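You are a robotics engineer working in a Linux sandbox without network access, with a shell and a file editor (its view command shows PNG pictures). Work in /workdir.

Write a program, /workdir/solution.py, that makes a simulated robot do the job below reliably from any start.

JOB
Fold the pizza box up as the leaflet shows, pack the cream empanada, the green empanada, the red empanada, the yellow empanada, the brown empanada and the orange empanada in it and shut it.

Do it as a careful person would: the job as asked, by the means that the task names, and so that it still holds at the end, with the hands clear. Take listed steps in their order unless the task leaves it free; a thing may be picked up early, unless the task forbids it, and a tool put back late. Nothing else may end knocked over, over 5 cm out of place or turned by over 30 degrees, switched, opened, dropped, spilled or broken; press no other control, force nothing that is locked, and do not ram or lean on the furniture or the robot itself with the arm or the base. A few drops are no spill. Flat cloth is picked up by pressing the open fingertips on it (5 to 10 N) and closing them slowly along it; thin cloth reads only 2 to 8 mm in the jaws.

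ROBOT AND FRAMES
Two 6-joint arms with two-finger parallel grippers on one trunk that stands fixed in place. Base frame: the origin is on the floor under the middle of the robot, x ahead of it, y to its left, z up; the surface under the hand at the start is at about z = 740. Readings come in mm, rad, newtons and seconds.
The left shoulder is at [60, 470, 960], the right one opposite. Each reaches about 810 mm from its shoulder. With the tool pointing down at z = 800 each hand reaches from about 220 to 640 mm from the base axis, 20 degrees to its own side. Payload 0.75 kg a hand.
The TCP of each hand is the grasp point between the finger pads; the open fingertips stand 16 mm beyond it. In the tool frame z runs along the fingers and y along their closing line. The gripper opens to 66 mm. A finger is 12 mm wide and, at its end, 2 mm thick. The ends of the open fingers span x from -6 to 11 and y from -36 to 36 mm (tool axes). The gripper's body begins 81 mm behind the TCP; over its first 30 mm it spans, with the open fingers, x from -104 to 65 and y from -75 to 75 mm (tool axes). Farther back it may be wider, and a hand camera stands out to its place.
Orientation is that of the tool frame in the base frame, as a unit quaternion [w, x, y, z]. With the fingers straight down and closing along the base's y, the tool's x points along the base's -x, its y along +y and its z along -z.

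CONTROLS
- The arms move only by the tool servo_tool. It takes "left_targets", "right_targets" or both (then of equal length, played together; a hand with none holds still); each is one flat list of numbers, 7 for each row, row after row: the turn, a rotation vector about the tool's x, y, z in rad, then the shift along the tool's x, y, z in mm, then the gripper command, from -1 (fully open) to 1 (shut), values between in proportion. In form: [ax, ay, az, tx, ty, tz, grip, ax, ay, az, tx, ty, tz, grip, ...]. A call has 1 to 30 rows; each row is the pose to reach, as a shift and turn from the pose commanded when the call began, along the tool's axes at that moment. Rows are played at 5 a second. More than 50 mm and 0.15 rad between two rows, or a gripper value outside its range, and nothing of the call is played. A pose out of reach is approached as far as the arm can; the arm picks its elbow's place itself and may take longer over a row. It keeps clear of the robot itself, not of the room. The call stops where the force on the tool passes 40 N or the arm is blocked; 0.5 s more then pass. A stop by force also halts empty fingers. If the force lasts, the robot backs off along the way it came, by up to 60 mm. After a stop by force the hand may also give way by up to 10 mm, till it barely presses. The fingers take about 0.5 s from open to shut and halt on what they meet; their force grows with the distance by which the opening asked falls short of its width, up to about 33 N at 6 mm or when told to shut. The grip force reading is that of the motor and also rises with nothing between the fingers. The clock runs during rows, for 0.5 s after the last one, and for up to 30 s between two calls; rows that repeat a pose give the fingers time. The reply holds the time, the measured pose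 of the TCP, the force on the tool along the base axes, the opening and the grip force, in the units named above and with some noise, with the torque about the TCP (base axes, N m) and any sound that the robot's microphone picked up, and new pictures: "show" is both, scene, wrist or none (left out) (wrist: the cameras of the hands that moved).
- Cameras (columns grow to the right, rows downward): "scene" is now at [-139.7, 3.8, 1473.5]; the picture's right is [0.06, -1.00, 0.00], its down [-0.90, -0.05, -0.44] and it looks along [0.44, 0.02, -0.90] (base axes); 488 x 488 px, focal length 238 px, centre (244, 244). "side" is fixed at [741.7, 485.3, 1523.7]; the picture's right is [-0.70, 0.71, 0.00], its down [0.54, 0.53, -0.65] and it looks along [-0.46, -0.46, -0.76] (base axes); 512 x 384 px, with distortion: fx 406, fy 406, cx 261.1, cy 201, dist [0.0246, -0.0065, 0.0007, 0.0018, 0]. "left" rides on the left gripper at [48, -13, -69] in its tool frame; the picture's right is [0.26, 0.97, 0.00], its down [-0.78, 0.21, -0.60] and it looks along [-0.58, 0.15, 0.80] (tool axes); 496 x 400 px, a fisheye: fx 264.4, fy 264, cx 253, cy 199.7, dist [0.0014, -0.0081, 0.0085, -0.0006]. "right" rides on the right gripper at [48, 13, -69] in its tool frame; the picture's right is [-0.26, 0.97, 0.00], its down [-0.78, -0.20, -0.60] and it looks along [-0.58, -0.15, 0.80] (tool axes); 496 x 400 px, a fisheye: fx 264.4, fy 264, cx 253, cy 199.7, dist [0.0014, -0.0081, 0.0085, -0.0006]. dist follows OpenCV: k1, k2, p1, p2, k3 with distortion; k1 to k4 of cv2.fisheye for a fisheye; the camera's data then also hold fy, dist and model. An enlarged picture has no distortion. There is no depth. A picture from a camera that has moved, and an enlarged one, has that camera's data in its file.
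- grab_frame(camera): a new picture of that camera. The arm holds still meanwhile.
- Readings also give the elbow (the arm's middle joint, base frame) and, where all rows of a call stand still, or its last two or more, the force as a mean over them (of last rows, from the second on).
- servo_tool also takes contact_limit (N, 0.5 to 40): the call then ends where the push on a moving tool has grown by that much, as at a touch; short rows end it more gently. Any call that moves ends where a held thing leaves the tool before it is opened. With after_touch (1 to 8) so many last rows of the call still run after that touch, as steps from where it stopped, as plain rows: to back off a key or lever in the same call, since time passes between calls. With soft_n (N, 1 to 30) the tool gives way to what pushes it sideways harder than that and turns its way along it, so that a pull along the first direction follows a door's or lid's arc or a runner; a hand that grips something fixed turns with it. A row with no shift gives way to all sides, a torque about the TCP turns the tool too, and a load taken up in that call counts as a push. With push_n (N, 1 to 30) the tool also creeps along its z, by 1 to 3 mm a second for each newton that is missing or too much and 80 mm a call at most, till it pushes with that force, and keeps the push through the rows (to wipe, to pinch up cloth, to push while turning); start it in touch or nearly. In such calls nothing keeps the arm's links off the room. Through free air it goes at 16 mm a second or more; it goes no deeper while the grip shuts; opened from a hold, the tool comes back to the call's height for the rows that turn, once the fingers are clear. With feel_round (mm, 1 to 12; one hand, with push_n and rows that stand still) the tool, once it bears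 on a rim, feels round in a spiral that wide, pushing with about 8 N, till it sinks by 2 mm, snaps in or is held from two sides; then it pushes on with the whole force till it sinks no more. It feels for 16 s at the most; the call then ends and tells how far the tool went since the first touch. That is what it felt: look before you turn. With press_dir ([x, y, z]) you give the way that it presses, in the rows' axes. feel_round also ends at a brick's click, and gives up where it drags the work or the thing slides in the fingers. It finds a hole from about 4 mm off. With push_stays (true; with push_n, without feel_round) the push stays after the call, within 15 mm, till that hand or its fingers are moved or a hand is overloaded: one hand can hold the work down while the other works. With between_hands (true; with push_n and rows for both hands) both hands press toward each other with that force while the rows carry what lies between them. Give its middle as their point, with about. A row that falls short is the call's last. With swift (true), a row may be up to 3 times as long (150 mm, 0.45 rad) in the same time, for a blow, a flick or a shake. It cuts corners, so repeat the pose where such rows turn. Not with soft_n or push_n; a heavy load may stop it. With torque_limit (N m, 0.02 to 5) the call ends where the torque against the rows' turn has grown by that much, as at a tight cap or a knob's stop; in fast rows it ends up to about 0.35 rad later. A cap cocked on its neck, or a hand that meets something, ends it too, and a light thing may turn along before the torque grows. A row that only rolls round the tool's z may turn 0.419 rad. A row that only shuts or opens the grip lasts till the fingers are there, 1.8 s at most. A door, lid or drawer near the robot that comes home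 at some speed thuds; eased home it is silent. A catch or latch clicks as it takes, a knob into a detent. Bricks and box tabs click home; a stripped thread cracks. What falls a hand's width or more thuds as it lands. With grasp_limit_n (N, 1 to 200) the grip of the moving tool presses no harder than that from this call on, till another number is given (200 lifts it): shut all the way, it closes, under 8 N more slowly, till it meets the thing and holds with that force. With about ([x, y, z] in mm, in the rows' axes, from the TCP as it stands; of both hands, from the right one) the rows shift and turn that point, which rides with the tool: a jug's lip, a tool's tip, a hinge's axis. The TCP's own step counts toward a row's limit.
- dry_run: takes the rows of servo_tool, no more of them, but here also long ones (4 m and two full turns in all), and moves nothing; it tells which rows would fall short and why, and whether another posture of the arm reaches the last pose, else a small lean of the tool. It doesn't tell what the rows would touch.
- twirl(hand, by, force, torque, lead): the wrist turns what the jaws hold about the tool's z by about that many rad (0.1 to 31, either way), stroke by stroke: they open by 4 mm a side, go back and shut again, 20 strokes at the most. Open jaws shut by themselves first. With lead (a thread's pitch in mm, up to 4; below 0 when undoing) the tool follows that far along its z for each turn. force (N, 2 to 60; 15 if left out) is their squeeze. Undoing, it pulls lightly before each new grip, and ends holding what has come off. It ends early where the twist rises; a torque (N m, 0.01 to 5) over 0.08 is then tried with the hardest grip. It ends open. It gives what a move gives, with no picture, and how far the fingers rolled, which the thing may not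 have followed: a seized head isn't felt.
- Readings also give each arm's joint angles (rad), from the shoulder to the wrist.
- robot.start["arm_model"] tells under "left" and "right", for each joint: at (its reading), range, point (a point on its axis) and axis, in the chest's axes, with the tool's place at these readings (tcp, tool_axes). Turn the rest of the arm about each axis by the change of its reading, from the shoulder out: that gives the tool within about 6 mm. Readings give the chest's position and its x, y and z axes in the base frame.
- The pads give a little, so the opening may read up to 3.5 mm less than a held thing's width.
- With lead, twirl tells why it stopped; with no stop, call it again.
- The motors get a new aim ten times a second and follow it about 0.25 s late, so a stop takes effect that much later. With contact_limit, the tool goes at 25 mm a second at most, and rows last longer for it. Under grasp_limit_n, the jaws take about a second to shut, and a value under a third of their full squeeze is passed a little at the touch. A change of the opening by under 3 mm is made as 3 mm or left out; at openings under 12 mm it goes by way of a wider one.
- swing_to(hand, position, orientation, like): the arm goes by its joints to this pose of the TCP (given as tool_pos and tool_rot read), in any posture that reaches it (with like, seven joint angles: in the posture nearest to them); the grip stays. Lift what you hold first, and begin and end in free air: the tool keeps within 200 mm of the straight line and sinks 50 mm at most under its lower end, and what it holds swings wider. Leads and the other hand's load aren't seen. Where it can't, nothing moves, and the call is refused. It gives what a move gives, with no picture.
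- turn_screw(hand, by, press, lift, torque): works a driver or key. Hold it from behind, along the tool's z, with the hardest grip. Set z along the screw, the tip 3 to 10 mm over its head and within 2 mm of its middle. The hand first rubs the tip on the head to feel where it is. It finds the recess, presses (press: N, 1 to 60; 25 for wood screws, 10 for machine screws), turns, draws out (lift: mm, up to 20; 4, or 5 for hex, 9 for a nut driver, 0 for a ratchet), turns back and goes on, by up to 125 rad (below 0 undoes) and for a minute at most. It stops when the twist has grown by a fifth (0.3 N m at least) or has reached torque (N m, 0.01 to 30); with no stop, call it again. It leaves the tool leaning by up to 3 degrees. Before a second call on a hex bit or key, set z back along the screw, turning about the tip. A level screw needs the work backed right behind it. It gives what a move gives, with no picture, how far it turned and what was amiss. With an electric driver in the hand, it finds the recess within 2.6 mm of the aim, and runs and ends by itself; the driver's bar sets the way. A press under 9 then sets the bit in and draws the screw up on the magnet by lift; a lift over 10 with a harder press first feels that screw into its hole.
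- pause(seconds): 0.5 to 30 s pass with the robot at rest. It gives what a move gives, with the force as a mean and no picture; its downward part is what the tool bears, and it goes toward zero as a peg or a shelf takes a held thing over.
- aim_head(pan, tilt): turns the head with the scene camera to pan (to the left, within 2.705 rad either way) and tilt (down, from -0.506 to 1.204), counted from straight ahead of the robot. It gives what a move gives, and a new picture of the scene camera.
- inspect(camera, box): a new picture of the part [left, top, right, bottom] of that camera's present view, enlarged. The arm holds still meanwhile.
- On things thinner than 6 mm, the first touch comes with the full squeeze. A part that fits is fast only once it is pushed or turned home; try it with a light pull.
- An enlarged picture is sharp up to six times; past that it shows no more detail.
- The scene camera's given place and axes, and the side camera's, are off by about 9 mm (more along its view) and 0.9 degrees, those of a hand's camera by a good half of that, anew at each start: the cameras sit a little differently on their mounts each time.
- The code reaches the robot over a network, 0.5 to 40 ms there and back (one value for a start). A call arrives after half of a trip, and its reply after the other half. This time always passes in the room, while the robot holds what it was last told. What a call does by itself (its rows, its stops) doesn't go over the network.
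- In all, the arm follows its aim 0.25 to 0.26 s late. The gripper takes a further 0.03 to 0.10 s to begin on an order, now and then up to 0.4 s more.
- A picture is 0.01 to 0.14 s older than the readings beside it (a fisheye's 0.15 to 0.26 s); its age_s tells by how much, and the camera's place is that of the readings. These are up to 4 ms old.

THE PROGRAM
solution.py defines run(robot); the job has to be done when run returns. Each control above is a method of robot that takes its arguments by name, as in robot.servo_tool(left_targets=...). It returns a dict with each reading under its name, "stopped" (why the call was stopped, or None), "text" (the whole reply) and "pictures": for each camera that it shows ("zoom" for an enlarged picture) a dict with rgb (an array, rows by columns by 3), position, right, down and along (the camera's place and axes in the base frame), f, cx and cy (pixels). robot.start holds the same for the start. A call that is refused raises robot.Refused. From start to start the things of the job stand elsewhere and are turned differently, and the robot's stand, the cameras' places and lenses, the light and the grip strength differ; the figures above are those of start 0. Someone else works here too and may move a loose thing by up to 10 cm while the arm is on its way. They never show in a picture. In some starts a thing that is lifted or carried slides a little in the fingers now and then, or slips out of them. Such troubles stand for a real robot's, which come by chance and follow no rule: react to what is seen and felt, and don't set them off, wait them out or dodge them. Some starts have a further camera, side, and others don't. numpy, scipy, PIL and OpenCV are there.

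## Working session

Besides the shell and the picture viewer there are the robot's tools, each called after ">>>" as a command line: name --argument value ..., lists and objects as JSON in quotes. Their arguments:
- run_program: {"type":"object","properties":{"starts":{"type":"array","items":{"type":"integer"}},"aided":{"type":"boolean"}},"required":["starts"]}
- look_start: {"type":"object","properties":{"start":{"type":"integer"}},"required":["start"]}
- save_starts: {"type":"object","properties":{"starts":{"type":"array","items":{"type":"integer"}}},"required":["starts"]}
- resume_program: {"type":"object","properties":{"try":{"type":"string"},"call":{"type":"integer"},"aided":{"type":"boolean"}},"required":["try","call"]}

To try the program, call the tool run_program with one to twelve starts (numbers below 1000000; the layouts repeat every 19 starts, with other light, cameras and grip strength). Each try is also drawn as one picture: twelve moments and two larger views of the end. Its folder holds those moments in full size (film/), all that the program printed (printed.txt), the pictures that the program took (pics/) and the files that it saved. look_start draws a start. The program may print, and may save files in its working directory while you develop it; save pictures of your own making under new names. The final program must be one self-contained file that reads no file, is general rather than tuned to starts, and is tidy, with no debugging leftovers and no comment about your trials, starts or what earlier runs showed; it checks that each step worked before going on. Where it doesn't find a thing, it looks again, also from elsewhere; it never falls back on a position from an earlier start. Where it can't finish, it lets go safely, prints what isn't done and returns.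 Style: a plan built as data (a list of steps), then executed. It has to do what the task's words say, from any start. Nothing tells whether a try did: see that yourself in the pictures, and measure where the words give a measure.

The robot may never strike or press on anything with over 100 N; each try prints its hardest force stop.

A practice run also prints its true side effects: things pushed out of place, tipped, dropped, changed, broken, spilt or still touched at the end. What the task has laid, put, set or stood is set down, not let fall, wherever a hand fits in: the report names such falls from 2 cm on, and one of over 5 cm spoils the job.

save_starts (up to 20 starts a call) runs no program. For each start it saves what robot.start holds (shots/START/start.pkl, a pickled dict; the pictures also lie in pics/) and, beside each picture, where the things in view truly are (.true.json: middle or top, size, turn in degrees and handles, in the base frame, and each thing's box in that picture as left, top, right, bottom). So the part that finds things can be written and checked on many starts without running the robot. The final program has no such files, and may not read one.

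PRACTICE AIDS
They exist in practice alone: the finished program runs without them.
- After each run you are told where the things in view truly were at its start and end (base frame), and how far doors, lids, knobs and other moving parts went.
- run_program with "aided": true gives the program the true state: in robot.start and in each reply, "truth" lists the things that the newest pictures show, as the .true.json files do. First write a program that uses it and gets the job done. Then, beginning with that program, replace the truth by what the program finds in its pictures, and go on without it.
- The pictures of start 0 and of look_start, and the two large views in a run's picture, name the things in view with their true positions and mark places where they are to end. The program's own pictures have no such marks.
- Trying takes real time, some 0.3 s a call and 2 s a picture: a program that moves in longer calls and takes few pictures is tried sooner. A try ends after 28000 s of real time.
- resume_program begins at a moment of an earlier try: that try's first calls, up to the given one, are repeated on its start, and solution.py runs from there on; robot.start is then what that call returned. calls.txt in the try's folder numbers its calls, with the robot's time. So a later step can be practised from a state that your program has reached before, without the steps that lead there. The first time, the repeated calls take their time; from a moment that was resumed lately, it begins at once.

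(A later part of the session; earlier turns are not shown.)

```bash
cd /workdir; cat src/c_box.py
```

```text
# ---------------------------------------------------------------- the box as it is known

class Box:
    """Where the blank lies and how its creases stand."""

    def __init__(self, rig, site):
        self.rig, self.site, self.angles = rig, site, {}
        self.tilts, self.twists = {}, {}

    def site_for(self, arm):
        return Site(self.site.origin, self.site.axes, self.tilts.get(arm.name, np.eye(3)))

    def look(self, arm, spread, loose=None, reaches=(24, 7, 3)):
        """Fits the blank to a new picture of this hand's camera; tells whether it matched."""
        view, site, tip = arm.view(), self.site_for(arm), arm.now().tip()
        fit = fit_blank(view, tip + site.tilt @ (site.origin - tip), site.tilt @ site.axes, self.angles, tip,
                        vec(*spread), loose or {}, reaches)
        if fit is None or fit['match'].mean() < .33:
            return False
        twist = self.twists.setdefault(arm.name, bearing(site.axes.T @ fit['B'][:, 0]))
        axes = rz(bearing(fit['B'][:, 0]) - twist)
        self.tilts[arm.name], self.angles = fit['B'] @ axes.T, fit['angles']
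        self.site = Site(tip - axes @ ((tip - fit['c']) @ fit['B']), axes, self.tilts[arm.name])
        return True

    def sight(self, arm, at, R, loose=None, swing=None):
        """Finds the blank from high above a place on it, with the tool turned as it will work there."""
        for back, high in ((50, 170), (100, 210), (0, 130)):
            pose = self.site_for(arm).pose(vec(*at, high) + R[:, 0] * (1, 1, 0) * back, R, OPEN)
            if swing is not None:
                arm.swing(pose, swing)
                swing = None
            arm.go(pose, free=True)
            if self.look(arm, (10, 10, 5, 2.5, 2.5, 3), loose):
                return
        raise Stuck('the box is not to be seen where it was')

    def drag(self, arm, at, to):
        """Presses on the card at one of its points and slides that point to a place on the table."""
        R = rz(bearing(self.site.world(vec(*at, 0)) - arm.points[0]) - bearing(self.site.axes[:, 0])) @ DOWN
        self.sight(arm, at, R, swing=arm.ease([self.site.pose(vec(*at, 150), R, OPEN)])[1])
        site, start = self.site, vec(*at, 0)
        end = site.local(to) * (1, 1, 0)
        pull = unit(end - start) * 5 - Z * 12
        arm.go(site.pose(start + Z * 10, R, 20), free=True)
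        arm.go(site.pose(start, R, 20), *(site.pose(p, R, 20, force=pull) for p in (start, end)),
               site.pose(end, R, 20, force=-2 * Z), site.pose(end + Z * 70, R, 20), step=12, free=True)
        lever, shift = start - vec(0, -90, 0), end - start
        axes = site.axes @ rz(np.degrees(np.cross(lever, shift)[2] / (lever @ lever + 250 ** 2)))
        self.site = Site(site.world(end) - axes @ start, axes, site.tilt)
        self.sight(arm, at, R)

    def hold(self, at, force=20, lean=35):
        """Presses the blank down with the left hand, which leans to its own side."""
        arm, site = self.rig.left, self.site_for(self.rig.left)
        def pose(z, press=0): return site.pose((*at, z), rx(-lean) @ rz(-90) @ DOWN, 20, force=(0, 0, -press))
        arm.swing(pose(130))
        arm.go(pose(20), free=True, grasp_limit_n=200)
        arm.go(arm.touch(pose(8, force)))

    def release(self):
        arm = self.rig.left
        here = arm.goal
        arm.go(*(Pose(here.p + shift, here.R, here.w) for shift in (Z * 5, vec(0, 30, 110), vec(-30, 150, 200))), free=True)

    def slide_to(self, x, y, yaw=0, near=12):
        """Drags the blank by its two ends in turn till it lies at this place."""
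        arm, goal = self.rig.right, Site(vec(x, y, TABLE + CARD), rz(yaw))
        for _ in range(10):
            turned = wrap(bearing(self.site.axes[:, 0]) - yaw)
            if norm((self.site.origin - goal.origin)[:2]) < near and abs(turned) < 3.5:
                return
            choices = []
            for at in [vec(u, v, 0) for u in (-45, 0, 45) for v in (65, 0, -70, -200, -250, -300)]:
                ends = [site.world(at) for site in (self.site, goal)]
                if all(p[0] > 270 and norm((p - arm.points[0])[:2]) < 570 for p in ends):
                    lever, shift = self.site.axes @ (at - vec(0, -90, 0)), (ends[1] - ends[0]) * (1, 1, 0)
                    left = turned + np.degrees(np.cross(lever, shift)[2] / (lever @ lever + 250 ** 2))
                    off = norm((ends[1] - rz(yaw + left) @ at - goal.origin)[:2])
                    choices.append((abs(left) + off / 60 + abs(at[0]) / 200, tuple(at[:2]), ends[1]))
            if not choices:
                break
            self.drag(arm, *min(choices, key=lambda choice: choice[0])[1:])
        raise Stuck('the blank could not be slid into reach')


# ---------------------------------------------------------------- raising a flap that lies on the table

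# name: place on the crease, way out, width
FLAPS = {'far side': ((101.4, 0), 0, 47.6), 'near side': ((-101.4, 0), 180, 47.6), 'far wing': ((97, -270), 0, 40),
         'near wing': ((-97, -270), 180, 40), 'flap': ((0, -358), -90, 40), 'top': ((0, 154.7), 90, 52.6),
         'front': ((0, 106.6), 90, 54.8)}


class Flap:
    """Folds with one hand: one fingertip holds the card down inside the crease, the other works on the flap's edge."""

    def __init__(self, box, name):
        self.box, self.arm, self.name = box, box.rig.right, name
        self.place, self.way, self.width = FLAPS[name]
        self.last, self.edge = {'top': 'inner', 'front': 'top'}.get(name, name), self.place + self.width * rz(self.way)[:2, 0]
        self.tall, self.level = 35 * (name == 'front'), -2.6
        self.site, self.drift, choices = box.site_for(self.arm).sub((*self.place, 0), self.way), None, []
        for self.inner in (1, -1):
            for self.cant in (9, -9, 20, -20):
                ease, posture = self.arm.ease([self.pose(0, lean, 46) for lean in range(-3, 47, 7)])
                choices.append((min(ease, .35) + .01 * ease - .003 * abs(self.cant), self.inner, self.cant, posture))
        ease, self.inner, self.cant, self.posture = max(choices, key=lambda choice: choice[0])
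        if ease < -.1:
            raise Stuck(f'the {name} is out of reach')

    def attitude(self, lean):
        """The tool is canted and skewed a little so that the lowest corner of the outer finger leads."""
        return ry(-lean) @ rz(-9 * np.sign(self.cant)) @ rx(self.cant) @ rz(90 * self.inner) @ DOWN

    def pose(self, inside, lean, w, press=0, pull=0, moment=0, jaw=None, z=0):
        return self.site.pose((-inside, 0, z + 5 * abs(sind(self.cant))), self.attitude(lean), w, self.inner,
                              (-pull, 0, -press), (0, -moment, 0), jaw)

    def sight(self, doubt):
        loose = {name: doubt for name in ((self.name, 'inner') if self.name == 'top' else (self.name,))}
        self.box.sight(self.arm, self.place, rz(self.way) @ self.attitude(0), loose, self.posture)
        self.site, self.posture = self.box.site.sub((*self.place, 0), self.way), None
        R, t = panel_frames(self.box.angles)[self.last]
        out, _, rise = (R @ vec(*self.edge, -CARD / 2) + t - vec(*self.place, -CARD / 2)) @ rz(self.way)
        self.width = np.hypot(out, rise)
        return bearing((out, rise))

    def hover(self, inside, z):
        self.arm.go(self.pose(inside, 0, OPEN, z=z), free=True, grasp_limit_n=200)
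        self.box.look(self.arm, (4, 4, 4, 1, 1, .7), reaches=(12, 5, 3))
        self.site = self.box.site.sub((*self.place, 0), self.way)

    def settle(self, pose):
        """Takes the place where the inner fingertip has come to rest as the place that this pose meant."""
        shift = self.arm.now().tip(self.inner) - pose.tip(self.inner)
        self.site.origin, self.arm.goal = self.site.origin + shift, pose.moved(shift)

    def land(self, inside, lean):
        self.arm.go(self.pose(inside, lean, OPEN, z=7), free=True)
        self.arm.stick = .5
        for z in range(0, -18, -3):
            self.arm.go(self.pose(inside, lean, OPEN, 13, z=z), step=5)
            if self.arm.force()[2] > 8:
                break
        self.settle(self.pose(inside, lean, OPEN, 13))

    def lean(self):
        across = (self.arm.now().R[:, 1] * -self.inner) @ self.site.tilt @ self.site.axes
        return bearing(across[::2]) - bearing((self.attitude(0)[:, 1] * -self.inner)[::2])

    def rehearse(self, inside):
        """Rolls the hand on its pressed inner fingertip till the outer one bears on the table.

        That tells how the reading drifts per degree of roll, and the lean at which both fingertips touch."""
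        arm, leans, places = self.arm, [], []
        self.land(inside, 24)
        for lean in (21, 14, 7, 3, -1, -4, -7, -10):
            arm.go(self.pose(inside, lean, OPEN, 22), turn_step=3.5, rows=2)
            if lean > 0:
                leans, places = leans + [self.lean()], places + [arm.now().tip(self.inner)]
                self.settle(arm.goal)
                continue
            self.drift, upright = np.polyfit(leans, places, 1)
            lifted = (arm.now().tip(self.inner) - upright - self.drift * self.lean())[2]
            if lifted > 1.2:
                self.level = self.lean() + np.degrees(lifted / OPEN)
                print('    level %.1f' % self.level, self.drift)
                break

    def stroke(self, angle):
        """Pinches the flap's edge and rolls the hand inward, so that the edge is carried up on the pad."""
        arm, n = self.arm, self.width
        rise = n * sind(angle)
        inside = np.sqrt(59 ** 2 - rise ** 2) - n * cosd(angle)
        def span(roll): return inside * cosd(roll) + np.sqrt(max(n * n - (rise + inside * sind(roll)) ** 2, 1)) - 2 * sind(roll)
        self.hover(inside, 25 + rise + self.tall)
        if self.drift is None:
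            self.rehearse(inside)
            self.site.origin = self.site.origin + self.drift * (self.level - 3)
        else:
            self.land(inside, 0)
        level = self.level
        arm.go(self.pose(inside, level, OPEN, 14), self.pose(inside, level + .3, span(0) + 4, 24, 3), rows=2)
        level += np.clip(self.level + .2 - self.lean(), -1, 1)
        arm.go(self.pose(inside, level + .3, span(0) - 1, 24, 4, jaw=span(0) - 3), rows=3)
        arm.goal = self.pose(inside, level + .3, arm.now().w, 24, 4, jaw=span(0) - 3)
        base = self.site.origin + (arm.now().tip(self.inner) - arm.goal.tip(self.inner)) * (1, 1, 0)
        first = slack = asked = arm.now().w - span(0)
        press, pull, done = 24, 4, .3
        self.log = 'd%.0f l%.1f w%.1f g%.0f' % (inside, self.lean() - self.level, first, arm.grip())

        def rolled(roll):
            self.site.origin = base + self.drift * roll
            return self.pose(inside, level + roll, span(roll) + slack, press, pull, min(.6, roll / 20), span(roll) + asked - squeeze)
        stages = (((3, 7), (6.5, 7), (9, 11), (13, 11), (18, 11), (24, 9), (30, 7), (36, 6), (42, 5)) if angle < 8 else
                  ((4, 6), (10, 7), (17, 7), (24, 6), (30, 5), (36, 5), (42, 5)))
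        for roll, squeeze in stages:
            force = (arm.force() - arm.rub() + arm.rub(rolled(done), rolled(roll))) @ self.site.axes
            press += np.clip(30 - force[2], -8, 8 if done < 5 else 3)
            pull += np.clip(10 - force[0], -5, 4 if done < 5 else 2)
            stopped = arm.go(*map(rolled, np.linspace(done + .3, roll, 5 if roll == 9 else 3)), jaw_step=70)
            slack = arm.now().w - span(roll)
            self.log += ' |%.0f w%.0f g%.0f F%.0f,%.0f' % (roll, slack - first, arm.grip(), *(arm.force() @ self.site.axes)[::2])
            if stopped or slack < first - 14 or (arm.grip() < 3 and roll < 20):
                break
            if arm.grip() < (18 if squeeze > 9 else 6 if roll < 20 else 0):
                asked = min(asked, slack)
            done = roll
        self.let_go(inside, level + roll)
        return max(angle, .6 * (angle + done) - 8)

    def flatten(self, angle, end):
        """Closes the jaws over a flap that stands high enough to slide up the pad, and leans in to press it flat."""
        arm, n = self.arm, self.width
        inside = 60 - n * cosd(angle) - angle / 15
        flat = end > 170 and inside > n + 4.5
        inside, end = min(n + 7 if flat else 38, inside), min(end, 155 if flat else 165)
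        self.hover(inside, 12 + n * sind(angle) + self.tall)
        self.land(inside, 0)
        base, way, drift = self.site.origin, [], np.zeros(3) if self.drift is None else self.drift
        for fold in np.linspace(angle, end, 21):
            lean = np.clip(fold - 45, 0, 42) if self.tall else np.clip((fold - 65) * .8, 0, 40)
            self.site.origin = base + drift * lean
            on_edge = n * sind(fold - lean) > inside * sind(lean) and fold - lean < 90
            w = inside * cosd(lean) + n * cosd(fold - lean) if on_edge else 0
            w = min(max(w, inside * sind(fold) / sind(fold - lean) * (fold - lean > 45)), OPEN)
            way.append(self.pose(inside, lean, w - 3 * (fold < 80), 22, 8))
        self.log = 'flatten d%.0f' % inside
        for part in (way[:7], way[7:14], way[14:]):
            stopped = arm.go(*part)
            self.log += ' |w%.0f/%.0f g%.0f F%.0f,%.0f' % (arm.now().w, arm.goal.w, arm.grip(), *(arm.force() @ self.site.axes)[::2])
            if stopped:
                break
        if flat and not stopped:
            for lean in (25, 15, 5):
                self.site.origin = base + drift * lean
                arm.go(self.pose(inside, lean, 21, 24, 3), show='wrist')
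                self.log += ' |%s F%.0f,%.0f' % (self.box.rig.true(self.name), *(arm.force() @ self.site.axes)[::2])
        self.let_go(inside, lean)
        return max(angle, min(.53 * end, 45 + inside))

    def let_go(self, inside, lean):
        arm = self.arm
        self.settle(self.pose(inside, lean, arm.now().w, 11, jaw=arm.goal.jaw))
        arm.stick, top = 1, self.width + 15 + self.tall
        lean = max(lean, 25) if arm.now().w < 30 else lean
        arm.go(self.pose(inside, lean, min(OPEN, arm.now().w + 15), 11), self.pose(inside, lean * .4, OPEN, 8),
               self.pose(inside, 0, OPEN, z=3), self.pose(inside, 0, OPEN, z=top), jaw_step=7, turn_step=7, free=True)

    def fold(self, wanted, end, rounds=14):
        """Works the crease till the flap stays at the wanted angle or more."""
        angle = self.sight(1)
        for _ in range(rounds):
            if angle > wanted:
                return
            expected = self.stroke(max(angle, 0)) if angle < 24 else self.flatten(angle, end)
            for name in ('top', 'inner') if self.name == 'top' else (self.name,):
                self.box.angles[name] = expected / (2 if self.name == 'top' else 1)
            angle = self.sight(9)
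            print('   ', self.name, self.log, '=> %.0f' % angle, self.box.rig.n, [self.box.rig.true(k) for k in ('front', 'top', 'inner')] if self.name in ('top', 'front') else '')
        raise Stuck(f'the {self.name} does not stay up')


# ---------------------------------------------------------------- turning an ear in

class Ear:
    """One fingertip holds the floor down beside the side wall; the other sweeps the ear round its upright crease."""

    ANCHOR = vec(85, 65, 0)
    SWEEP = ((30, 66), (50, 66), (70, 66), (85, 60), (100, 50), (110, 39), (120, 28), (126, 18), (130, 9))

    def __init__(self, box, name):
        self.box, self.arm, self.name, self.side = box, box.rig.right, name, name.split()[0] + ' side'
        self.mirror = vec(1 if 'far' in name else -1, 1 if 'front' in name else -1, 1)
        self.anchor, self.site, choices = self.ANCHOR * self.mirror, box.site_for(self.arm), []
        for self.inner in (1, -1):
            ease, posture = self.arm.ease([self.pose(*to) for to in self.SWEEP])
            facing = self.attitude(30)[:, 0] @ (self.mirror * Y)
            choices.append((min(ease, .3) + .1 * facing, self.inner, posture))
        self.ease, self.inner, self.posture = max(choices, key=lambda choice: choice[0])

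    def attitude(self, way, lean=7):
        return rz(bearing(rz(way)[:, 0] * self.mirror)) @ ry(-lean) @ rz(90 * self.inner) @ DOWN

    def pose(self, way, w, press=0, z=0):
        return self.site.pose(self.anchor + Z * z, self.attitude(way), w, self.inner, (0, 0, -press))

    def sight(self, doubt):
        self.box.sight(self.arm, self.anchor[:2], self.attitude(60, 0), {self.name: doubt, self.side: 4}, self.posture)
        self.site, self.posture = self.box.site, None
        return self.box.angles[self.name]

    def fold(self, wanted):
        arm, angle = self.arm, self.sight(2)
        for _ in range(3):
            if angle > wanted:
                return
            way = self.SWEEP[0 if angle < 15 else 1 if angle < 35 else 2:]
            arm.go(self.pose(*way[0], z=70), self.pose(*way[0], z=7), free=True, grasp_limit_n=200)
            arm.go(self.pose(*way[0], 10), self.pose(*way[0], 22), step=5)
            shift = arm.now().tip(self.inner) - arm.goal.tip(self.inner)
            self.site, arm.goal = Site(self.site.origin + shift, self.site.axes, self.site.tilt), arm.goal.moved(shift)
            log = 'land %s' % (shift @ self.site.axes)
            for part in (way[1:-6], way[-6:-4], way[-4:-2], way[-2:]):
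                arm.go(*[self.pose(*to, 22) for to in part], jaw_step=4, turn_step=4, show='wrist')
                log += ' |%s,%s w%.0f g%.0f F%s' % (self.box.rig.true(self.name), self.box.rig.true(self.side), arm.now().w, arm.grip(), np.round(arm.force() @ self.site.axes))
            arm.go(self.pose(115, 35, 14), self.pose(85, OPEN, 14), self.pose(85, OPEN, z=4), self.pose(85, OPEN, z=80), jaw_step=8, free=True)
            self.box.angles[self.name] = 75
            angle = self.sight(10)
            print('   ', self.name, log, '=> seen %.0f true %s' % (angle, self.box.rig.true(self.name)))
        raise Stuck(f'the {self.name} does not stay in')



class Tuck(Ear):
    """Folds a turned-in ear flat against its wall; the holding fingertip stands beyond the ear's end."""

    ANCHOR = vec(39, 86, 0)
    SWEEP = tuple((bearing(v), norm(v)) for v in (vec(62.4 - r * sind(a), 17.1 + r * cosd(a)) for a, r in zip(range(40, 180, 15), np.linspace(41, 46, 10))))

    def fold(self, wanted):
        arm, angle = self.arm, self.sight(2)
        way = self.SWEEP
        arm.go(self.pose(*way[0], z=70), self.pose(*way[0], z=7), free=True, grasp_limit_n=200)
        arm.go(self.pose(*way[0], 10), self.pose(*way[0], 20), step=5)
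        shift = arm.now().tip(self.inner) - arm.goal.tip(self.inner)
        self.site, arm.goal = Site(self.site.origin + shift, self.site.axes, self.site.tilt), arm.goal.moved(shift)
        log = 'land %s' % (shift @ self.site.axes)
        for part in (way[1:4], way[4:6], way[6:8], way[8:9], way[9:], way[8:5:-1], way[5:1:-1]):
            arm.go(*[self.pose(*to, 20) for to in part], jaw_step=5, turn_step=5, show='wrist')
            log += ' |%s,%s w%.0f g%.0f F%s' % (self.box.rig.true(self.name), self.box.rig.true(self.side), arm.now().w, arm.grip(), np.round(arm.force() @ self.site.axes))
        arm.go(self.pose(*way[2], z=4), self.pose(*way[2], z=80), free=True)
        angle = self.sight(10)
        print('   ', self.name, log, '=> seen %.0f true %s %s' % (angle, self.box.rig.true(self.name), self.box.rig.true(self.side)))
```

```bash
cd /workdir; cat src/d_lock.py; cat dev/hooks.py; cat dev/t12.py; cat dev/mk.sh
```

```text
# ---------------------------------------------------------------- work for both hands

FRONT, BACK = vec(0, 106.6, 0), vec(0, -106.6, -CARD / 2)


class Helper:
    """The left hand at the front wall. Its places are counted outward and upward from the wall's crease."""

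    def __init__(self, box):
        self.box, self.arm = box, box.rig.left
        self.site = box.site_for(self.arm).sub(FRONT)
        for self.lean in range(36, 60, 4):
            if self.arm.ease([self.pose(-14, z, 0) for z in (25, 70)])[0] > .15:
                break
        R = rx(-self.lean - 8) @ DOWN
        box.sight(self.arm, (-40, 150), R, swing=self.arm.ease([self.site.pose((-40, 45, 170), R, OPEN)])[1])
        self.site = box.site.sub(FRONT)

    def pose(self, out, z, w, push=0, press=0, tipped=0, lean=0):
        Q, hinge, R = rx(tipped), BACK - FRONT, ry(-20) @ rx(-max(lean, self.lean + tipped / 2)) @ DOWN
        return self.site.pose(hinge + Q @ (vec(-45, out, z) - hinge), R, w, 1, Q @ vec(0, -push, -press))

    def tip(self):
        return self.site.local(self.arm.now().tip(1))

    def stand_wall(self, out, push):
        self.arm.go(self.pose(70, 90, OPEN), self.pose(70, 28, OPEN), free=True, grasp_limit_n=200)
        self.arm.go(self.pose(45, 26, OPEN), self.pose(out, 30, OPEN, push), step=5)
        tr('stand', (self.arm, self.tip()))

    def hold(self):
        """Pushes the wall nearly upright with the lower finger, then bears on its turned-over part with the upper."""
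        out, w, z = 15, 38 / cosd(self.lean), 58 - 38 * sind(self.lean) / cosd(self.lean)
        self.stand_wall(out, 5)
        for press in (0, 4, 8, 8):
            out += np.clip(3 + self.tip()[2] / 9 - self.tip()[1], -4, 6)
            self.arm.go(self.pose(out, z, w, 5 - press / 2, press), step=4, jaw_step=5, rows=2)
            tr('hold %.0f' % out, (self.arm, self.tip()))

    def tip_tray(self, angle, anchor):
        """Pushes the wall against the ears and swings the whole tray up about the back crease, and most of the way back."""
        self.stand_wall(2, 10)
        self.arm.go(*[self.pose(0, 32, OPEN, 10, tipped=a) for a in (*np.linspace(5, angle, 8), *np.linspace(angle, 24, 6))], step=10)
        tr('tip', (self.arm, self.tip()))
        self.arm.go(self.pose(0, 32, OPEN, 3, tipped=20))
        anchor.lift()
        tr('unanchored', (self.arm, self.tip()))
        self.arm.go(*[self.pose(0, 32, OPEN, tipped=a) for a in (14, 7, 0)], self.pose(40, 35, OPEN), step=6, free=True)
        tr('down', (self.arm, self.tip()))

    def over_ridge(self):
        self.arm.go(self.pose(30, 40, OPEN), self.pose(30, 80, 40), self.pose(-15, 62, 0, lean=46), free=True)
        self.arm.go(self.pose(-15, 46, 0, 1, 6, lean=46), step=5)

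    def press_ridge(self, force):
        self.arm.bear(self.pose(-15, self.tip()[2], 0, force / 8, force, lean=46))
        tr('ridge', (self.arm, self.tip()))

    def hold_floor(self):
        self.arm.go(self.pose(20, 130, 0), self.pose(-80, 70, 0), self.pose(-86, 20, 0), free=True)
        self.arm.bear(self.arm.touch(self.pose(-86, 10, 0, 0, 22)))
        tr('floor', (self.arm, self.tip()))

    def leave_floor(self):
        self.arm.go(self.pose(-86, 15, 0), step=4)
        self.arm.go(self.pose(-80, 70, 0), self.pose(120, 150, 0), free=True)

    def hold_corner(self):
        self.site = self.site.sub((-10, 0, 0))
        self.arm.go(self.pose(10, 100, 0, lean=46), self.pose(-8, 66, 0, lean=46), free=True)
        tr('above', (self.arm, self.tip()))
        self.box.site = self.site.sub(vec(10, 0, 0) - FRONT)
        print(self.box.look(self.arm, (6, 6, 6, 1.5, 1.5, 1), reaches=(14, 5, 3)))
        self.site = self.box.site.sub(FRONT - vec(10, 0, 0))
        tr('looked', (self.arm, self.tip()))
        pose = self.arm.touch(self.pose(-8, 60, 0, 5, 26, lean=46))
        tr('touched', (self.arm, self.tip()))
        self.arm.bear(pose)
        tr('corner', (self.arm, self.tip()))

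    def back_up(self):
        self.arm.go(self.pose(25, 90, 0), self.pose(25, 36, 0), self.pose(8, 36, 0), step=20, free=True)

    def leave(self):
        _, out, z = self.tip()
        w = self.arm.now().w
        self.arm.go(self.pose(out + 3, z + 8, w), self.pose(50, z + 30, w), self.pose(120, 150, OPEN), free=True)


class Anchor:
    """The right hand's fingertips hold the blank down, the hand leaning away from the front wall."""

    def __init__(self, box, at):
        self.arm, self.at = box.rig.right, at
        box.sight(self.arm, at, DOWN, swing=self.arm.ease([box.site.pose((*at, 170), DOWN, OPEN)])[1])
        self.site = box.site
        self.arm.go(self.pose(80), self.pose(20), free=True, grasp_limit_n=200)
        self.arm.go(self.arm.touch(self.pose(8, 24)))

    def pose(self, z, press=0):
        return self.site.pose((*self.at, z), rx(20) @ DOWN, 6, -1, (0, 0, -press))

    def lift(self):
        self.arm.go(self.pose(0), self.pose(12), step=3)
        self.arm.go(self.pose(100), free=True)


class Roll:
    """The right hand rolls the front wall over the ears and squeezes it till its tabs click into the floor."""

    def __init__(self, box, site):
        self.rig, self.arm, self.site = box.rig, box.rig.right, site.sub(FRONT)

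    def pose(self, out, z, w, press=0, pull=0, lean=0, jaw=None):
        return self.site.pose((62, out, z), rx(lean) @ DOWN, w, -1, (0, pull, -press), jaw=jaw)

    def tip(self):
        return self.site.local(self.arm.now().tip(-1))

    def free_ears(self):
        """Lifts the inner wall off the ears, so that they spring back against the front wall."""
        self.arm.go(self.pose(-75, 90, OPEN, lean=42), self.pose(-70, 27, OPEN, lean=42), free=True, grasp_limit_n=200)
        self.arm.go(*[self.pose(*at, OPEN, lean=42) for at in ((-36, 27), (-30, 50), (-22, 72))], step=6)
        tr('lifted', (self.arm, self.tip()))
        self.arm.go(self.pose(-70, 85, OPEN, lean=42), step=6, free=True)
        tr('freed', (self.arm, self.tip()))

    def turn_down(self):
        arm = self.arm
        arm.go(self.pose(-70, 90, 46), self.pose(-32, 72, 46), free=True, grasp_limit_n=200)
        arm.go(self.pose(-32, 52, 46, 8, 2), step=4)
        for press, pull in ((18, 5), (25, 7), (27, 10), (27, 3), (27, 12), (27, 0), (27, 12), (27, 5)):
            z = self.tip()[2]
            if z < 40:
                break
            arm.go(self.pose(3 - np.sqrt(35 ** 2 - (55 - z) ** 2), z - 1, 44, press, pull), rows=4)
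            tr('press', (arm, self.tip()))
        else:
            return False
        for jaw in (32, 22, 12, 0):
            w = max(jaw, 9)
            arm.go(self.pose(3 - w, 17, w, jaw=jaw), rows=3, carrying=True)
            tr('pinch', (arm, self.tip()))
        self.rig.call('pause', seconds=1.5)
        return 5 < arm.now().w < 14

    def seat(self):
        """Rolls the pinch inward, which draws the inner wall down, and eases it."""
        arm, (_, out, z) = self.arm, self.tip()
        for lean in (6, 12, 3):
            arm.go(self.pose(out, z - lean / 3, 9, lean=lean, jaw=0), rows=3)
            tr('seat', (arm, self.tip()))

    def let_go(self):
        _, out, z = self.tip()
        self.arm.go(self.pose(out - 3, z, 16), self.pose(out - 12, z, 34), rows=4)
        tr('ease', (self.arm, self.tip()))
        self.arm.go(self.pose(out - 12, 70, 34), self.pose(-60, 130, OPEN), free=True)

    def press_home(self):
        out = self.site.local(self.arm.now().tip())[1]
        self.arm.go(self.pose(out - 20, 30, 40), self.pose(out - 20, 70, 40), self.pose(out - 4, 66, 0), free=True)
        self.arm.go(self.arm.touch(self.pose(out - 4, 55, 0, 28)))
        tr('home', (self.arm, self.tip()))
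        self.arm.go(self.pose(out - 4, 70, 0), self.pose(-60, 130, OPEN), free=True)


class Lid:
    """The right hand's lower finger gets under the lid's end and carries it round its two creases."""

    def __init__(self, box, site):
        self.arm, self.site = box.rig.right, site

    def pose(self, back, lid=0, off=0, push=0, press=0):
        angle = back + lid
        lean = np.interp(angle, (8, 30, 90, 180), (45, 65, 65, 20))
        R, t = panel_frames({'back': back, 'lid': lid})['lid']
        corner, under = R @ vec(-20, -358, -CARD) + t, rx(-max(angle, 90 - lean))
        tip = corner + under @ vec(0, 30, -off)
        return self.site.pose((*tip[:2], max(tip[2], 6)), rx(lean) @ DOWN, OPEN, -1, R @ vec(0, push, press))

    def get_under(self, back):
        under = self.pose(back, off=12)
        beside = under.moved(-80 * under.R[:, 2])
        high = beside.moved(Z * 60)
        self.arm.go(Pose(vec(*self.arm.goal.p[:2], max(high.p[2], self.arm.goal.p[2])), self.arm.goal.R, OPEN), high, beside,
                    under, turn_step=7, free=True, grasp_limit_n=200)
        tr('under', (self.arm, self.site.local(self.arm.now().tip(-1))))

    def sweep(self, *way):
        for part in way:
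            self.arm.go(self.pose(*part), step=12)
            tr('sweep %s' % (part,), (self.arm, self.site.local(self.arm.now().tip(-1))), keys=('top', 'back', 'lid', 'flap', 'far wing', 'near wing', 'near side'))

    def stand(self, back):
        self.get_under(back)
        self.sweep(*[(a,) for a in np.linspace(back, 90, 6)], (90, 18), (90, 36), (80, 28), (60, 20), (40, 12), (30, 0))
        beside = self.pose(30).moved(self.site.axes @ (-70 * Y))
        self.arm.go(beside, beside.moved(Z * 130), self.site.pose((0, -80, 260), DOWN, OPEN), turn_step=7, free=True)

    def corner(self, gap, behind, w, lean, pull=0, press=0):
        """One fingertip on the nearly shut lid, so far behind its front crease, the other ahead of the flap."""
        at = BACK + Z * 48.4 + rx(gap) @ vec(45, 203 - behind, CARD / 2)
        return self.site.pose(at, rx(-lean) @ DOWN, w, -1, (0, -pull, -press))

    def tuck(self):
        for part in ((30, 28, OPEN, -15), (16, 28, OPEN, 2), (16, 28, OPEN, 14), (16, 37, 57, 16, 8), (16, 46, 47, 18, 17), (12, 46, 47, 20, 17, 3),
                     (7, 46, 47, 22, 15, 6), (5, 46, 52, 10, 0, 8), (2, 46, 56, -10, 0, 12), (0, 46, 56, -20, 0, 15)):
            self.arm.go(self.corner(*part), step=6, rows=3, carrying=True, show='wrist')
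            tr('tuck %s' % (part,), (self.arm, self.site.local(self.arm.now().tip(-1))), keys=('top', 'back', 'lid', 'flap', 'near wing'))

# ---- development hooks
import pickle, os, time
np.set_printoptions(precision=1, suppress=True, linewidth=190)
TRUE = {'far side': 'left side', 'near side': 'right side', 'far wing': 'left lid wing', 'near wing': 'right lid wing', 'flap': 'lid flap', 'front': 'front wall', 'top': 'wall top', 'inner': 'inner wall', 'back': 'back wall', 'lid': 'lid',
        'far front ear': 'left front ear', 'near front ear': 'right front ear', 'far back ear': 'left back ear', 'near back ear': 'right back ear'}
_init, _call, _fit = Rig.__init__, Rig.call, fit_blank
def _note(s, r):
    s.n += 1
    if s.n:
        for l in r['text'].split('\n'):
            if not l.startswith(('time:', 'left_', 'right_', 'chest', 'head pan', 'right joints allow', 'left joints allow', 'stops so far', 'a new picture')) and 'right_tool_pos' in r and l.strip(): print(f'  [{s.n}]', l[:130])
    for t in r.get('truth') or []: s.truth[t['name']] = dict(t, n=s.n)
    if r.get('truth'): s.things = r['truth']
    return r
def _rig_init(s, robot):
    global RIG
    if 'arm_model' not in robot.start: robot.start['arm_model'] = pickle.load(open('/workdir/shots/0/start.pkl', 'rb'))['arm_model']
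    RIG = s; s.n = -1; s.truth = {}; s.fits = []; _note(s, robot.start); _init(s, robot)
Rig.__init__ = _rig_init
Rig.call = lambda s, tool, **k: _note(s, _call(s, tool, **k))
def _true(s, name):
    t = s.truth.get('pizza box ' + TRUE[name]); return None if t is None else '%.0f%s' % (t['now'], '' if t['n'] == s.n else "'")
Rig.true = _true
def truesite(s):
    b = s.truth['pizza box']; return Site(vec(*b['centre'][:2], 743), rz(b['yaw'] - 180))
def brief(s):
    b = s.truth.get('pizza box'); out = '' if b is None else '%s %s%s ' % ([int(v) for v in b['centre']], int(b['yaw'] % 360 - 180), '' if b['n'] == s.n else '(old)')
    return out + ' '.join('%s=%s' % (''.join(w[0] for w in k.split()) if ' ' in k else k, s.true(k)) for k in TRUE if s.true(k) and abs(float(s.true(k).strip("'"))) > 2)
def fit_blank(view, *a):
    r = _fit(view, *a); pickle.dump((view.camera, view.p, a, r, RIG.truth), open(f'fit_{RIG.n}.pkl', 'wb'))
    if r is None or r['match'].mean() < .38: print('  [%d] weak fit' % RIG.n, r and (len(r['seen']), round(r['match'].mean(), 2)))
    return r
def _plain(v):
    if isinstance(v, (Pose, Site)): return ('#', type(v).__name__, {k: _plain(x) for k, x in vars(v).items()})
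    if isinstance(v, (list, tuple)): return type(v)(_plain(x) for x in v)
    if isinstance(v, dict): return {k: _plain(x) for k, x in v.items()}
    return v
def _back(v):
    if isinstance(v, tuple) and len(v) == 3 and isinstance(v[0], str) and v[0] == '#':
        o = object.__new__(globals()[v[1]]); vars(o).update(_back(v[2])); return o
    if isinstance(v, (list, tuple)): return type(v)(_back(x) for x in v)
    if isinstance(v, dict): return {k: _back(x) for k, x in v.items()}
    return v
def save(rig, box, tag=''):
    pickle.dump((rig.n, rig.truth, [_plain({k: v for k, v in vars(o).items() if k != 'rig'}) for o in (rig.left, rig.right, box)]), open(f'state_{rig.n}.pkl', 'wb')); print('SAVED', rig.n, tag, brief(rig))
def restore(robot, run, n):
    import glob
    rig = Rig(robot); box = Box(rig, ROOM); rig.n, rig.truth, parts = pickle.load(open(glob.glob(f'/workdir/runs/{run}*/state_{n}.pkl')[0], 'rb'))
    for o, p in zip((rig.left, rig.right, box), parts): vars(o).update(_back(p))
    return rig, box
def scene(rig, pan=-.5, tilt=1.1): rig.call('aim_head', pan=pan, tilt=tilt); return brief(rig)
def zoom(rig, p, size=70, cam='scene'):
    v = View(rig.call('grab_frame', camera=cam)['pictures'][cam]); u = v.pixels(np.array(p, float))
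    rig.call('inspect', camera=cam, box=[int(u[0] - size), int(u[1] - size), int(u[0] + size), int(u[1] + size)])
_look = Box.look
def _aided_look(s, arm, *a, **k):
    view = arm.view(); r = s.rig; s.prior = (dict(s.angles), s.site)
    if 'pizza box' in r.truth:
        t = truesite(r); last = getattr(s, 'lasttrue', None)
        if last is not None: s.site = Site(t.world(last.local(s.lastsite.origin)), t.axes @ last.axes.T @ s.lastsite.axes, s.site.tilt)
        s.lasttrue = t
    def true_angles(): return {n: r.truth['pizza box ' + m]['now'] for n, m in TRUE.items() if 'pizza box ' + m in r.truth}
    s.angles.update(true_angles()); arm.view = lambda: view
    try: ok = _look(s, arm, *a, **k)
    finally: del arm.view
    s.angles.update(true_angles()); s.lastsite = s.site; return ok
def aided(): Box.look = _aided_look
def tr(tag, *arms, keys=('front','top','inner','far front ear','near front ear','far side','near side','back','lid')):
    r = RIG; r.call('grab_frame', camera='scene'); b = r.truth.get('pizza box')
    print('   ', r.n, tag, '|', ' '.join(str(r.true(k)) for k in keys), brief(r)[:19], b and b['tilt'], *['| %s w%.0f g%.0f F%s' % (np.round(v), a.now().w, a.grip(), np.round(a.force())) for a, v in arms])
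def resync(rig, box, n):
    rig.n = n
    for a in (rig.left, rig.right):
        j = a.goal.jaw; a.goal = a.now(); a.goal.jaw = j; a.lead = np.zeros(6); a.swing(a.goal)
    rig.call('grab_frame', camera='scene'); t = truesite(rig); box.site = Site(t.world(box.lasttrue.local(box.lastsite.origin)), t.axes @ box.lasttrue.axes.T @ box.lastsite.axes, box.site.tilt)
    box.lasttrue, box.lastsite = t, box.site
    box.angles.update({k: rig.truth['pizza box ' + m]['now'] for k, m in TRUE.items() if 'pizza box ' + m in rig.truth}); print('resync', brief(rig))
def run(robot):
    aided(); rig,box=restore(robot,'101_start4',1714); a,l=rig.right,rig.left
    box.sight(a,(0,-150),DOWN); box.rs=rs=box.site; h=Helper(box); box.ls=ls=h.site
    B=lambda s,z,f=0: ls.pose((-10,s,z),rx(-50)@DOWN,0,force=(0,0,-f))
    l.go(B(40,90),B(30,30),B(8,30),free=True)
    lid=Lid(box,box.rs); b=box.angles['back']; lid.get_under(b)
    a.go(*[lid.pose(*p) for p in ((b,),(15,),(25,),(40,5),(50,8),(60,12),(70,17),(80,22),(90,30),(90,45))],step=15)
    A=lambda gap,d,lean,w=0,f=0: rs.pose(BACK+Z*48.4+rx(gap)@vec(0,d,1.5),rx(lean)@DOWN,w,-1,(0,0,-f))
    def T(tag): tr(tag,(a,rs.local(a.now().tip(-1))),(l,ls.local(l.now().tip())),keys=('back','lid','flap','near wing'))
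    a.go(A(42,170,56,66),A(35,120,52,20),A(25,95,40),step=10); T('slid')
    l.go(B(50,30),B(50,75),free=True); a.go(A(17,95,35),step=5); T('held'); save(rig,box,'held')
    for s,z in ((20,82),(5,78),(-10,75),(-22,74)): l.go(B(s,z),step=5,show='wrist'); T('push')
    for gap,s,z in ((13,-21,62),(9,-19,50)): l.go(B(s,z),step=5); a.go(A(gap,95,35)); T('down')
    a.go(A(5,95,35,f=8),rows=2); T('press'); l.go(B(-10,52),B(30,60),step=5); T('out')
    a.go(A(0,95,35,f=18),rows=3); T('home'); a.go(A(0,95,35),A(0,95,35).moved(Z*20),step=3); T('off')
    a.go(A(0,95,35).moved(vec(0,-150,250)),free=True); print(scene(rig)); zoom(rig,box.site.world((0,0,60)),60)
    for i in range(2): rig.call('pause',seconds=30); print(scene(rig))
#!/bin/sh
cd /workdir; cat src/[a-y]_*.py dev/hooks.py "$@" > solution.py; python3 -m py_compile solution.py
```

```bash
cd /workdir; sh dev/mk.sh dev/t12.py; ls runs | tail -5; cat dev/m.py; cat dev/t8.py; nproc; free -g
```

```text
098_start4
099_start4
100_start4
101_start4
102_start4
#!/usr/bin/env python3
"""m.py RUN [cols] name name ... -> tmp/m.png montage"""
import sys,glob,os,numpy as np
from PIL import Image,ImageDraw
a=sys.argv[1:]
run=sorted(glob.glob(f'/workdir/runs/{a[0]}*'))[-1] if a[0]!='last' else sorted(glob.glob('/workdir/runs/*'))[-1]
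cols=int(a[1]); S=int(a[2]); fs=[]
allp=sorted(glob.glob(f'{run}/pics/*.png'),key=lambda f:int(os.path.basename(f).split('_')[0]))
for n in a[3:]:
    if ':' in n:
        k,lo,hi=n.split(':'); fs+=[f for f in allp if k in os.path.basename(f)][int(lo) if lo else None:int(hi) if hi else None]; continue
    fs+=sorted(glob.glob(f'{run}/pics/{n}*.png')) or sorted(glob.glob(f'{run}/{n}'))
rows=(len(fs)+cols-1)//cols
M=Image.new('RGB',(cols*S,rows*S))
for i,f in enumerate(fs):
    im=Image.open(f).convert('RGB'); k=S/max(im.size); im=im.resize((int(im.width*k),int(im.height*k)),Image.LANCZOS)
    ImageDraw.Draw(im).text((3,3),os.path.basename(f)[:-4],fill=(255,0,255))
    M.paste(im,((i%cols)*S,(i//cols)*S))
M.save('/workdir/tmp/m.png'); print(run,len(fs))
def begin(robot):
    rig=Rig(robot); box=Box(rig,truesite(rig)); a=rig.right
    for arm in (rig.left,a): arm.mount,q=mount_error(View(robot.start['pictures'][arm.name]),arm.now())
    rig.left.swing(ROOM.pose((330,400,1030),DOWN,66))
    box.sight(a,(0,0),DOWN,swing=a.ease([box.site.pose((0,0,150),DOWN,66)])[1]); print('twist',box.twists,box.site.origin,brief(rig))
    return rig,box
def run(robot):
    aided(); rig,box=begin(robot)
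    for name,want,end in (('far side',72,143),('near side',72,143)):
        t=time.time()
        try:
            box.slide_to(405,-250,near=18); Flap(box,name).fold(want,end)
        except Stuck as e: print('STUCK',e)
        save(rig,box,name+' %.0fs'%(time.time()-t))
    box.slide_to(405,-240,near=18); save(rig,box,'slid')
    for names,at in ((('far front ear','far back ear'),(-45,185)),(('near back ear','near front ear'),(45,185))):
        box.hold(at); print('left',rig.left.now().tip(),rig.left.force())
        for name in names:
            try:
                e=Ear(box,name); print('ease',e.ease,e.roll); e.fold(75)
            except Stuck as e: print('STUCK',e)
            save(rig,box,name); print('left',rig.left.now().tip(),rig.left.force())
        box.release()
    print(scene(rig)); save(rig,box,'end')
2
               total        used        free      shared  buff/cache   available
Mem:               3           0           3           0           0           3
Swap:              0           0           0
```

>>> resume_program --try "101_start4" --call 1714 --aided true

```text
start 4: the program ran to its end; ended at 2246 s after 47 calls; force stops 0; side effects: pz box flap is still touched; picture: runs/103_start4/film.png
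truly, at the start (base frame, mm): pizza box middle [359.0, -200.0, 741.0], turned 179.0 degrees; empanada middle [427.0, 194.0, 754.0], turned -91.0 degrees; pizza box inside top [359.0, -201.0, 743.0], turned 179.0 degrees; empanada middle [436.0, 292.0, 754.0], turned -101.0 degrees; empanada middle [505.0, 187.0, 754.0], turned -98.0 degrees; empanada middle [514.0, 285.0, 754.0], turned -88.0 degrees; empanada middle [582.0, 179.0, 754.0], turned -90.0 degrees; empanada middle [592.0, 278.0, 754.0], turned -99.0 degrees; baking sheet middle [508.0, 236.0, 744.0], turned -95.0 degrees; pizza box front wall middle [360.0, -69.0, 741.0], turned to -0.0 degrees (shut 90.0, open 0.0); pizza box wall top middle [360.0, -42.0, 741.0], turned to 0.0 degrees (shut 90.0, open 0.0); pizza box inner wall middle [360.0, -15.0, 741.0], turned to 0.0 degrees (shut 90.0, open 0.0); pizza box right front ear middle [234.0, -66.0, 741.0], turned to -0.0 degrees (shut 90.0, open 0.0); pizza box left front ear middle [485.0, -69.0, 741.0], turned to -0.0 degrees (shut 90.0, open 0.0); pizza box right side middle [233.0, -199.0, 741.0], turned to 0.0 degrees (shut 90.0, open 0.0); pizza box left side middle [484.0, -201.0, 741.0], turned to 0.0 degrees (shut 90.0, open 0.0)
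truly, at the end (base frame, mm): pizza box middle [366.0, -272.0, 774.0], turned -179.0 degrees; empanada middle [427.0, 194.0, 754.0], turned -91.0 degrees; pizza box inside top [366.0, -274.0, 776.0], turned -179.0 degrees; empanada middle [436.0, 292.0, 754.0], turned -101.0 degrees; empanada middle [505.0, 187.0, 754.0], turned -98.0 degrees; empanada middle [514.0, 285.0, 754.0], turned -88.0 degrees; empanada middle [582.0, 179.0, 754.0], turned -90.0 degrees; empanada middle [592.0, 278.0, 754.0], turned -99.0 degrees; pizza box lid flap middle [356.0, -389.0, 1062.0], turned to -41.2 degrees (shut 90.0, open 0.0); pizza box wall top middle [364.0, -160.0, 793.0], turned to 88.4 degrees (shut 90.0, open 0.0); pizza box right front ear middle [293.0, -167.0, 767.0], turned to 89.6 degrees (shut 90.0, open 0.0); pizza box front wall middle [365.0, -163.0, 769.0], turned to 89.4 degrees (shut 90.0, open 0.0); pizza box inner wall middle [365.0, -170.0, 771.0], turned to 90.7 degrees (shut 90.0, open 0.0); pizza box lid middle [361.0, -389.0, 945.0], turned to 38.9 degrees (shut 90.0, open 0.0); pizza box right lid wing middle [265.0, -371.0, 942.0], turned to 94.2 degrees (shut 90.0, open 0.0); pizza box left lid wing middle [456.0, -369.0, 950.0], turned to 96.5 degrees (shut 90.0, open 0.0)
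truly, parts that move: pizza box front wall turns from 90 (shut) to 0 (open) degrees: -0 at the start, -0 to 89.4 on the way, 89.4 at the end; pizza box wall top turns from 90 (shut) to 0 (open) degrees: 0 at the start, 0 to 88.5 on the way, 88.4 at the end; pizza box inner wall turns from 90 (shut) to 0 (open) degrees: 0 at the start, 0 to 90.7 on the way, 90.7 at the end; pizza box right front ear turns from 90 (shut) to 0 (open) degrees: -0 at the start, -0 to 89.6 on the way, 89.6 at the end; pizza box left front ear turns from 90 (shut) to 0 (open) degrees: -0 at the start, -0 to -0 on the way, -0 at the end; pizza box right side turns from 90 (shut) to 0 (open) degrees: 0 at the start, 0 to 89.5 on the way, 89.5 at the end; pizza box left side turns from 90 (shut) to 0 (open) degrees: 0 at the start, 0 to 89.2 on the way, 89.2 at the end; pizza box back wall turns from 90 (shut) to 0 (open) degrees: 6.5 at the start, 6.5 to 6.5 on the way, 6.5 at the end
    1724 under | 89 88 91 90' 90 89' 89' 6' -2 [337, -218, 742] -1 0 | [ -19. -340.    5.] w66 g0 F[ 0. -1.  1.]
    1728 slid | 6' 83 -99 94 [357, -340, 741] -2 0 | [ -1. -27.  87.] w7 g5 F[-2. -1.  3.] | [-8.  4. 37.] w0 g19 F[-3.  4.  2.]
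    1731 held | 6' 87 -98 94 [357, -339, 741] -3 0 | [  2. -23.  74.] w7 g6 F[-1. -2.  0.] | [-10.  52.  71.] w0 g18 F[ 4. -4. -3.]
SAVED 1731 held [357, -339, 741] -3 fs=89' ns=89' fw=96 nw=94 flap=-98 front=89 top=88 inner=91 back=6' lid=87 ffe=90' nfe=90 fbe=101' nbe=93'
    1733 push | 6' 88 -98 94 [357, -339, 741] -3 0 | [  2. -22.  74.] w7 g6 F[-1. -1.  1.] | [-9. 18. 87.] w0 g19 F[-2.  5.  2.]
    1735 push | 6' 88 -98 94 [357, -339, 741] -3 0 | [  2. -22.  74.] w7 g6 F[-1. -1.  1.] | [-9.  5. 83.] w0 g18 F[-2.  5.  1.]
    1737 push | 6' 88 -98 94 [357, -339, 741] -3 0 | [  2. -22.  74.] w7 g6 F[-2. -1.  1.] | [ -8. -10.  80.] w0 g19 F[-2.  4.  2.]
    1739 push | 6' 88 -98 94 [357, -339, 741] -3 0 | [  2. -22.  74.] w7 g6 F[-1. -1.  1.] | [ -9. -23.  79.] w0 g18 F[-3.  4.  1.]
    1742 down | 6' 89 -99 94 [357, -337, 741] -3 0 | [  2. -20.  68.] w7 g6 F[-1. -2.  2.] | [ -9. -22.  68.] w0 g19 F[-0.  1.  2.]
    1745 down | 6' 90 -100 94 [358, -336, 741] -3 0 | [  3. -18.  63.] w7 g6 F[-0. -0.  4.] | [-11. -21.  56.] w0 g19 F[ 1. -1.  0.]
    1747 press | 6' 92 -102 94 [358, -336, 741] -3 0 | [  3. -18.  57.] w7 g7 F[ 0. -2. 14.] | [-11. -21.  56.] w0 g18 F[ 1. -1.  2.]
    1749 out | 6' 92 -104 94 [358, -336, 741] -3 0 | [  3. -18.  56.] w7 g6 F[ 0. -3. 12.] | [-13.  27.  62.] w0 g19 F[ 3. -5. -3.]
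    1751 home | 6' 92 -123 94 [354, -340, 741] -3 0 | [ -5. -22.  40.] w2 g24 F[-2. -3. 14.] | [-13.  28.  62.] w0 g19 F[ 4. -4. -4.]
    1753 off | 6' 84 -116 94 [358, -332, 742] -3 0 | [ -1. -16.  68.] w2 g24 F[-0. -1. -3.] | [-13.  28.  62.] w0 g19 F[ 3. -4. -3.]
[366, -272, 774] 1 fs=89' ns=90' fw=96 nw=94 flap=-41 front=89 top=88 inner=91 back=6' lid=39 ffe=90' nfe=90 fbe=101' nbe=93'
[366, -272, 774] 1 fs=89' ns=90' fw=96 nw=94 flap=-41 front=89 top=88 inner=91 back=6' lid=39 ffe=90' nfe=90 fbe=101' nbe=93'
[366, -272, 774] 1 fs=89' ns=90' fw=96 nw=94 flap=-41 front=89 top=88 inner=91 back=6' lid=39 ffe=90' nfe=90 fbe=101' nbe=93'
```

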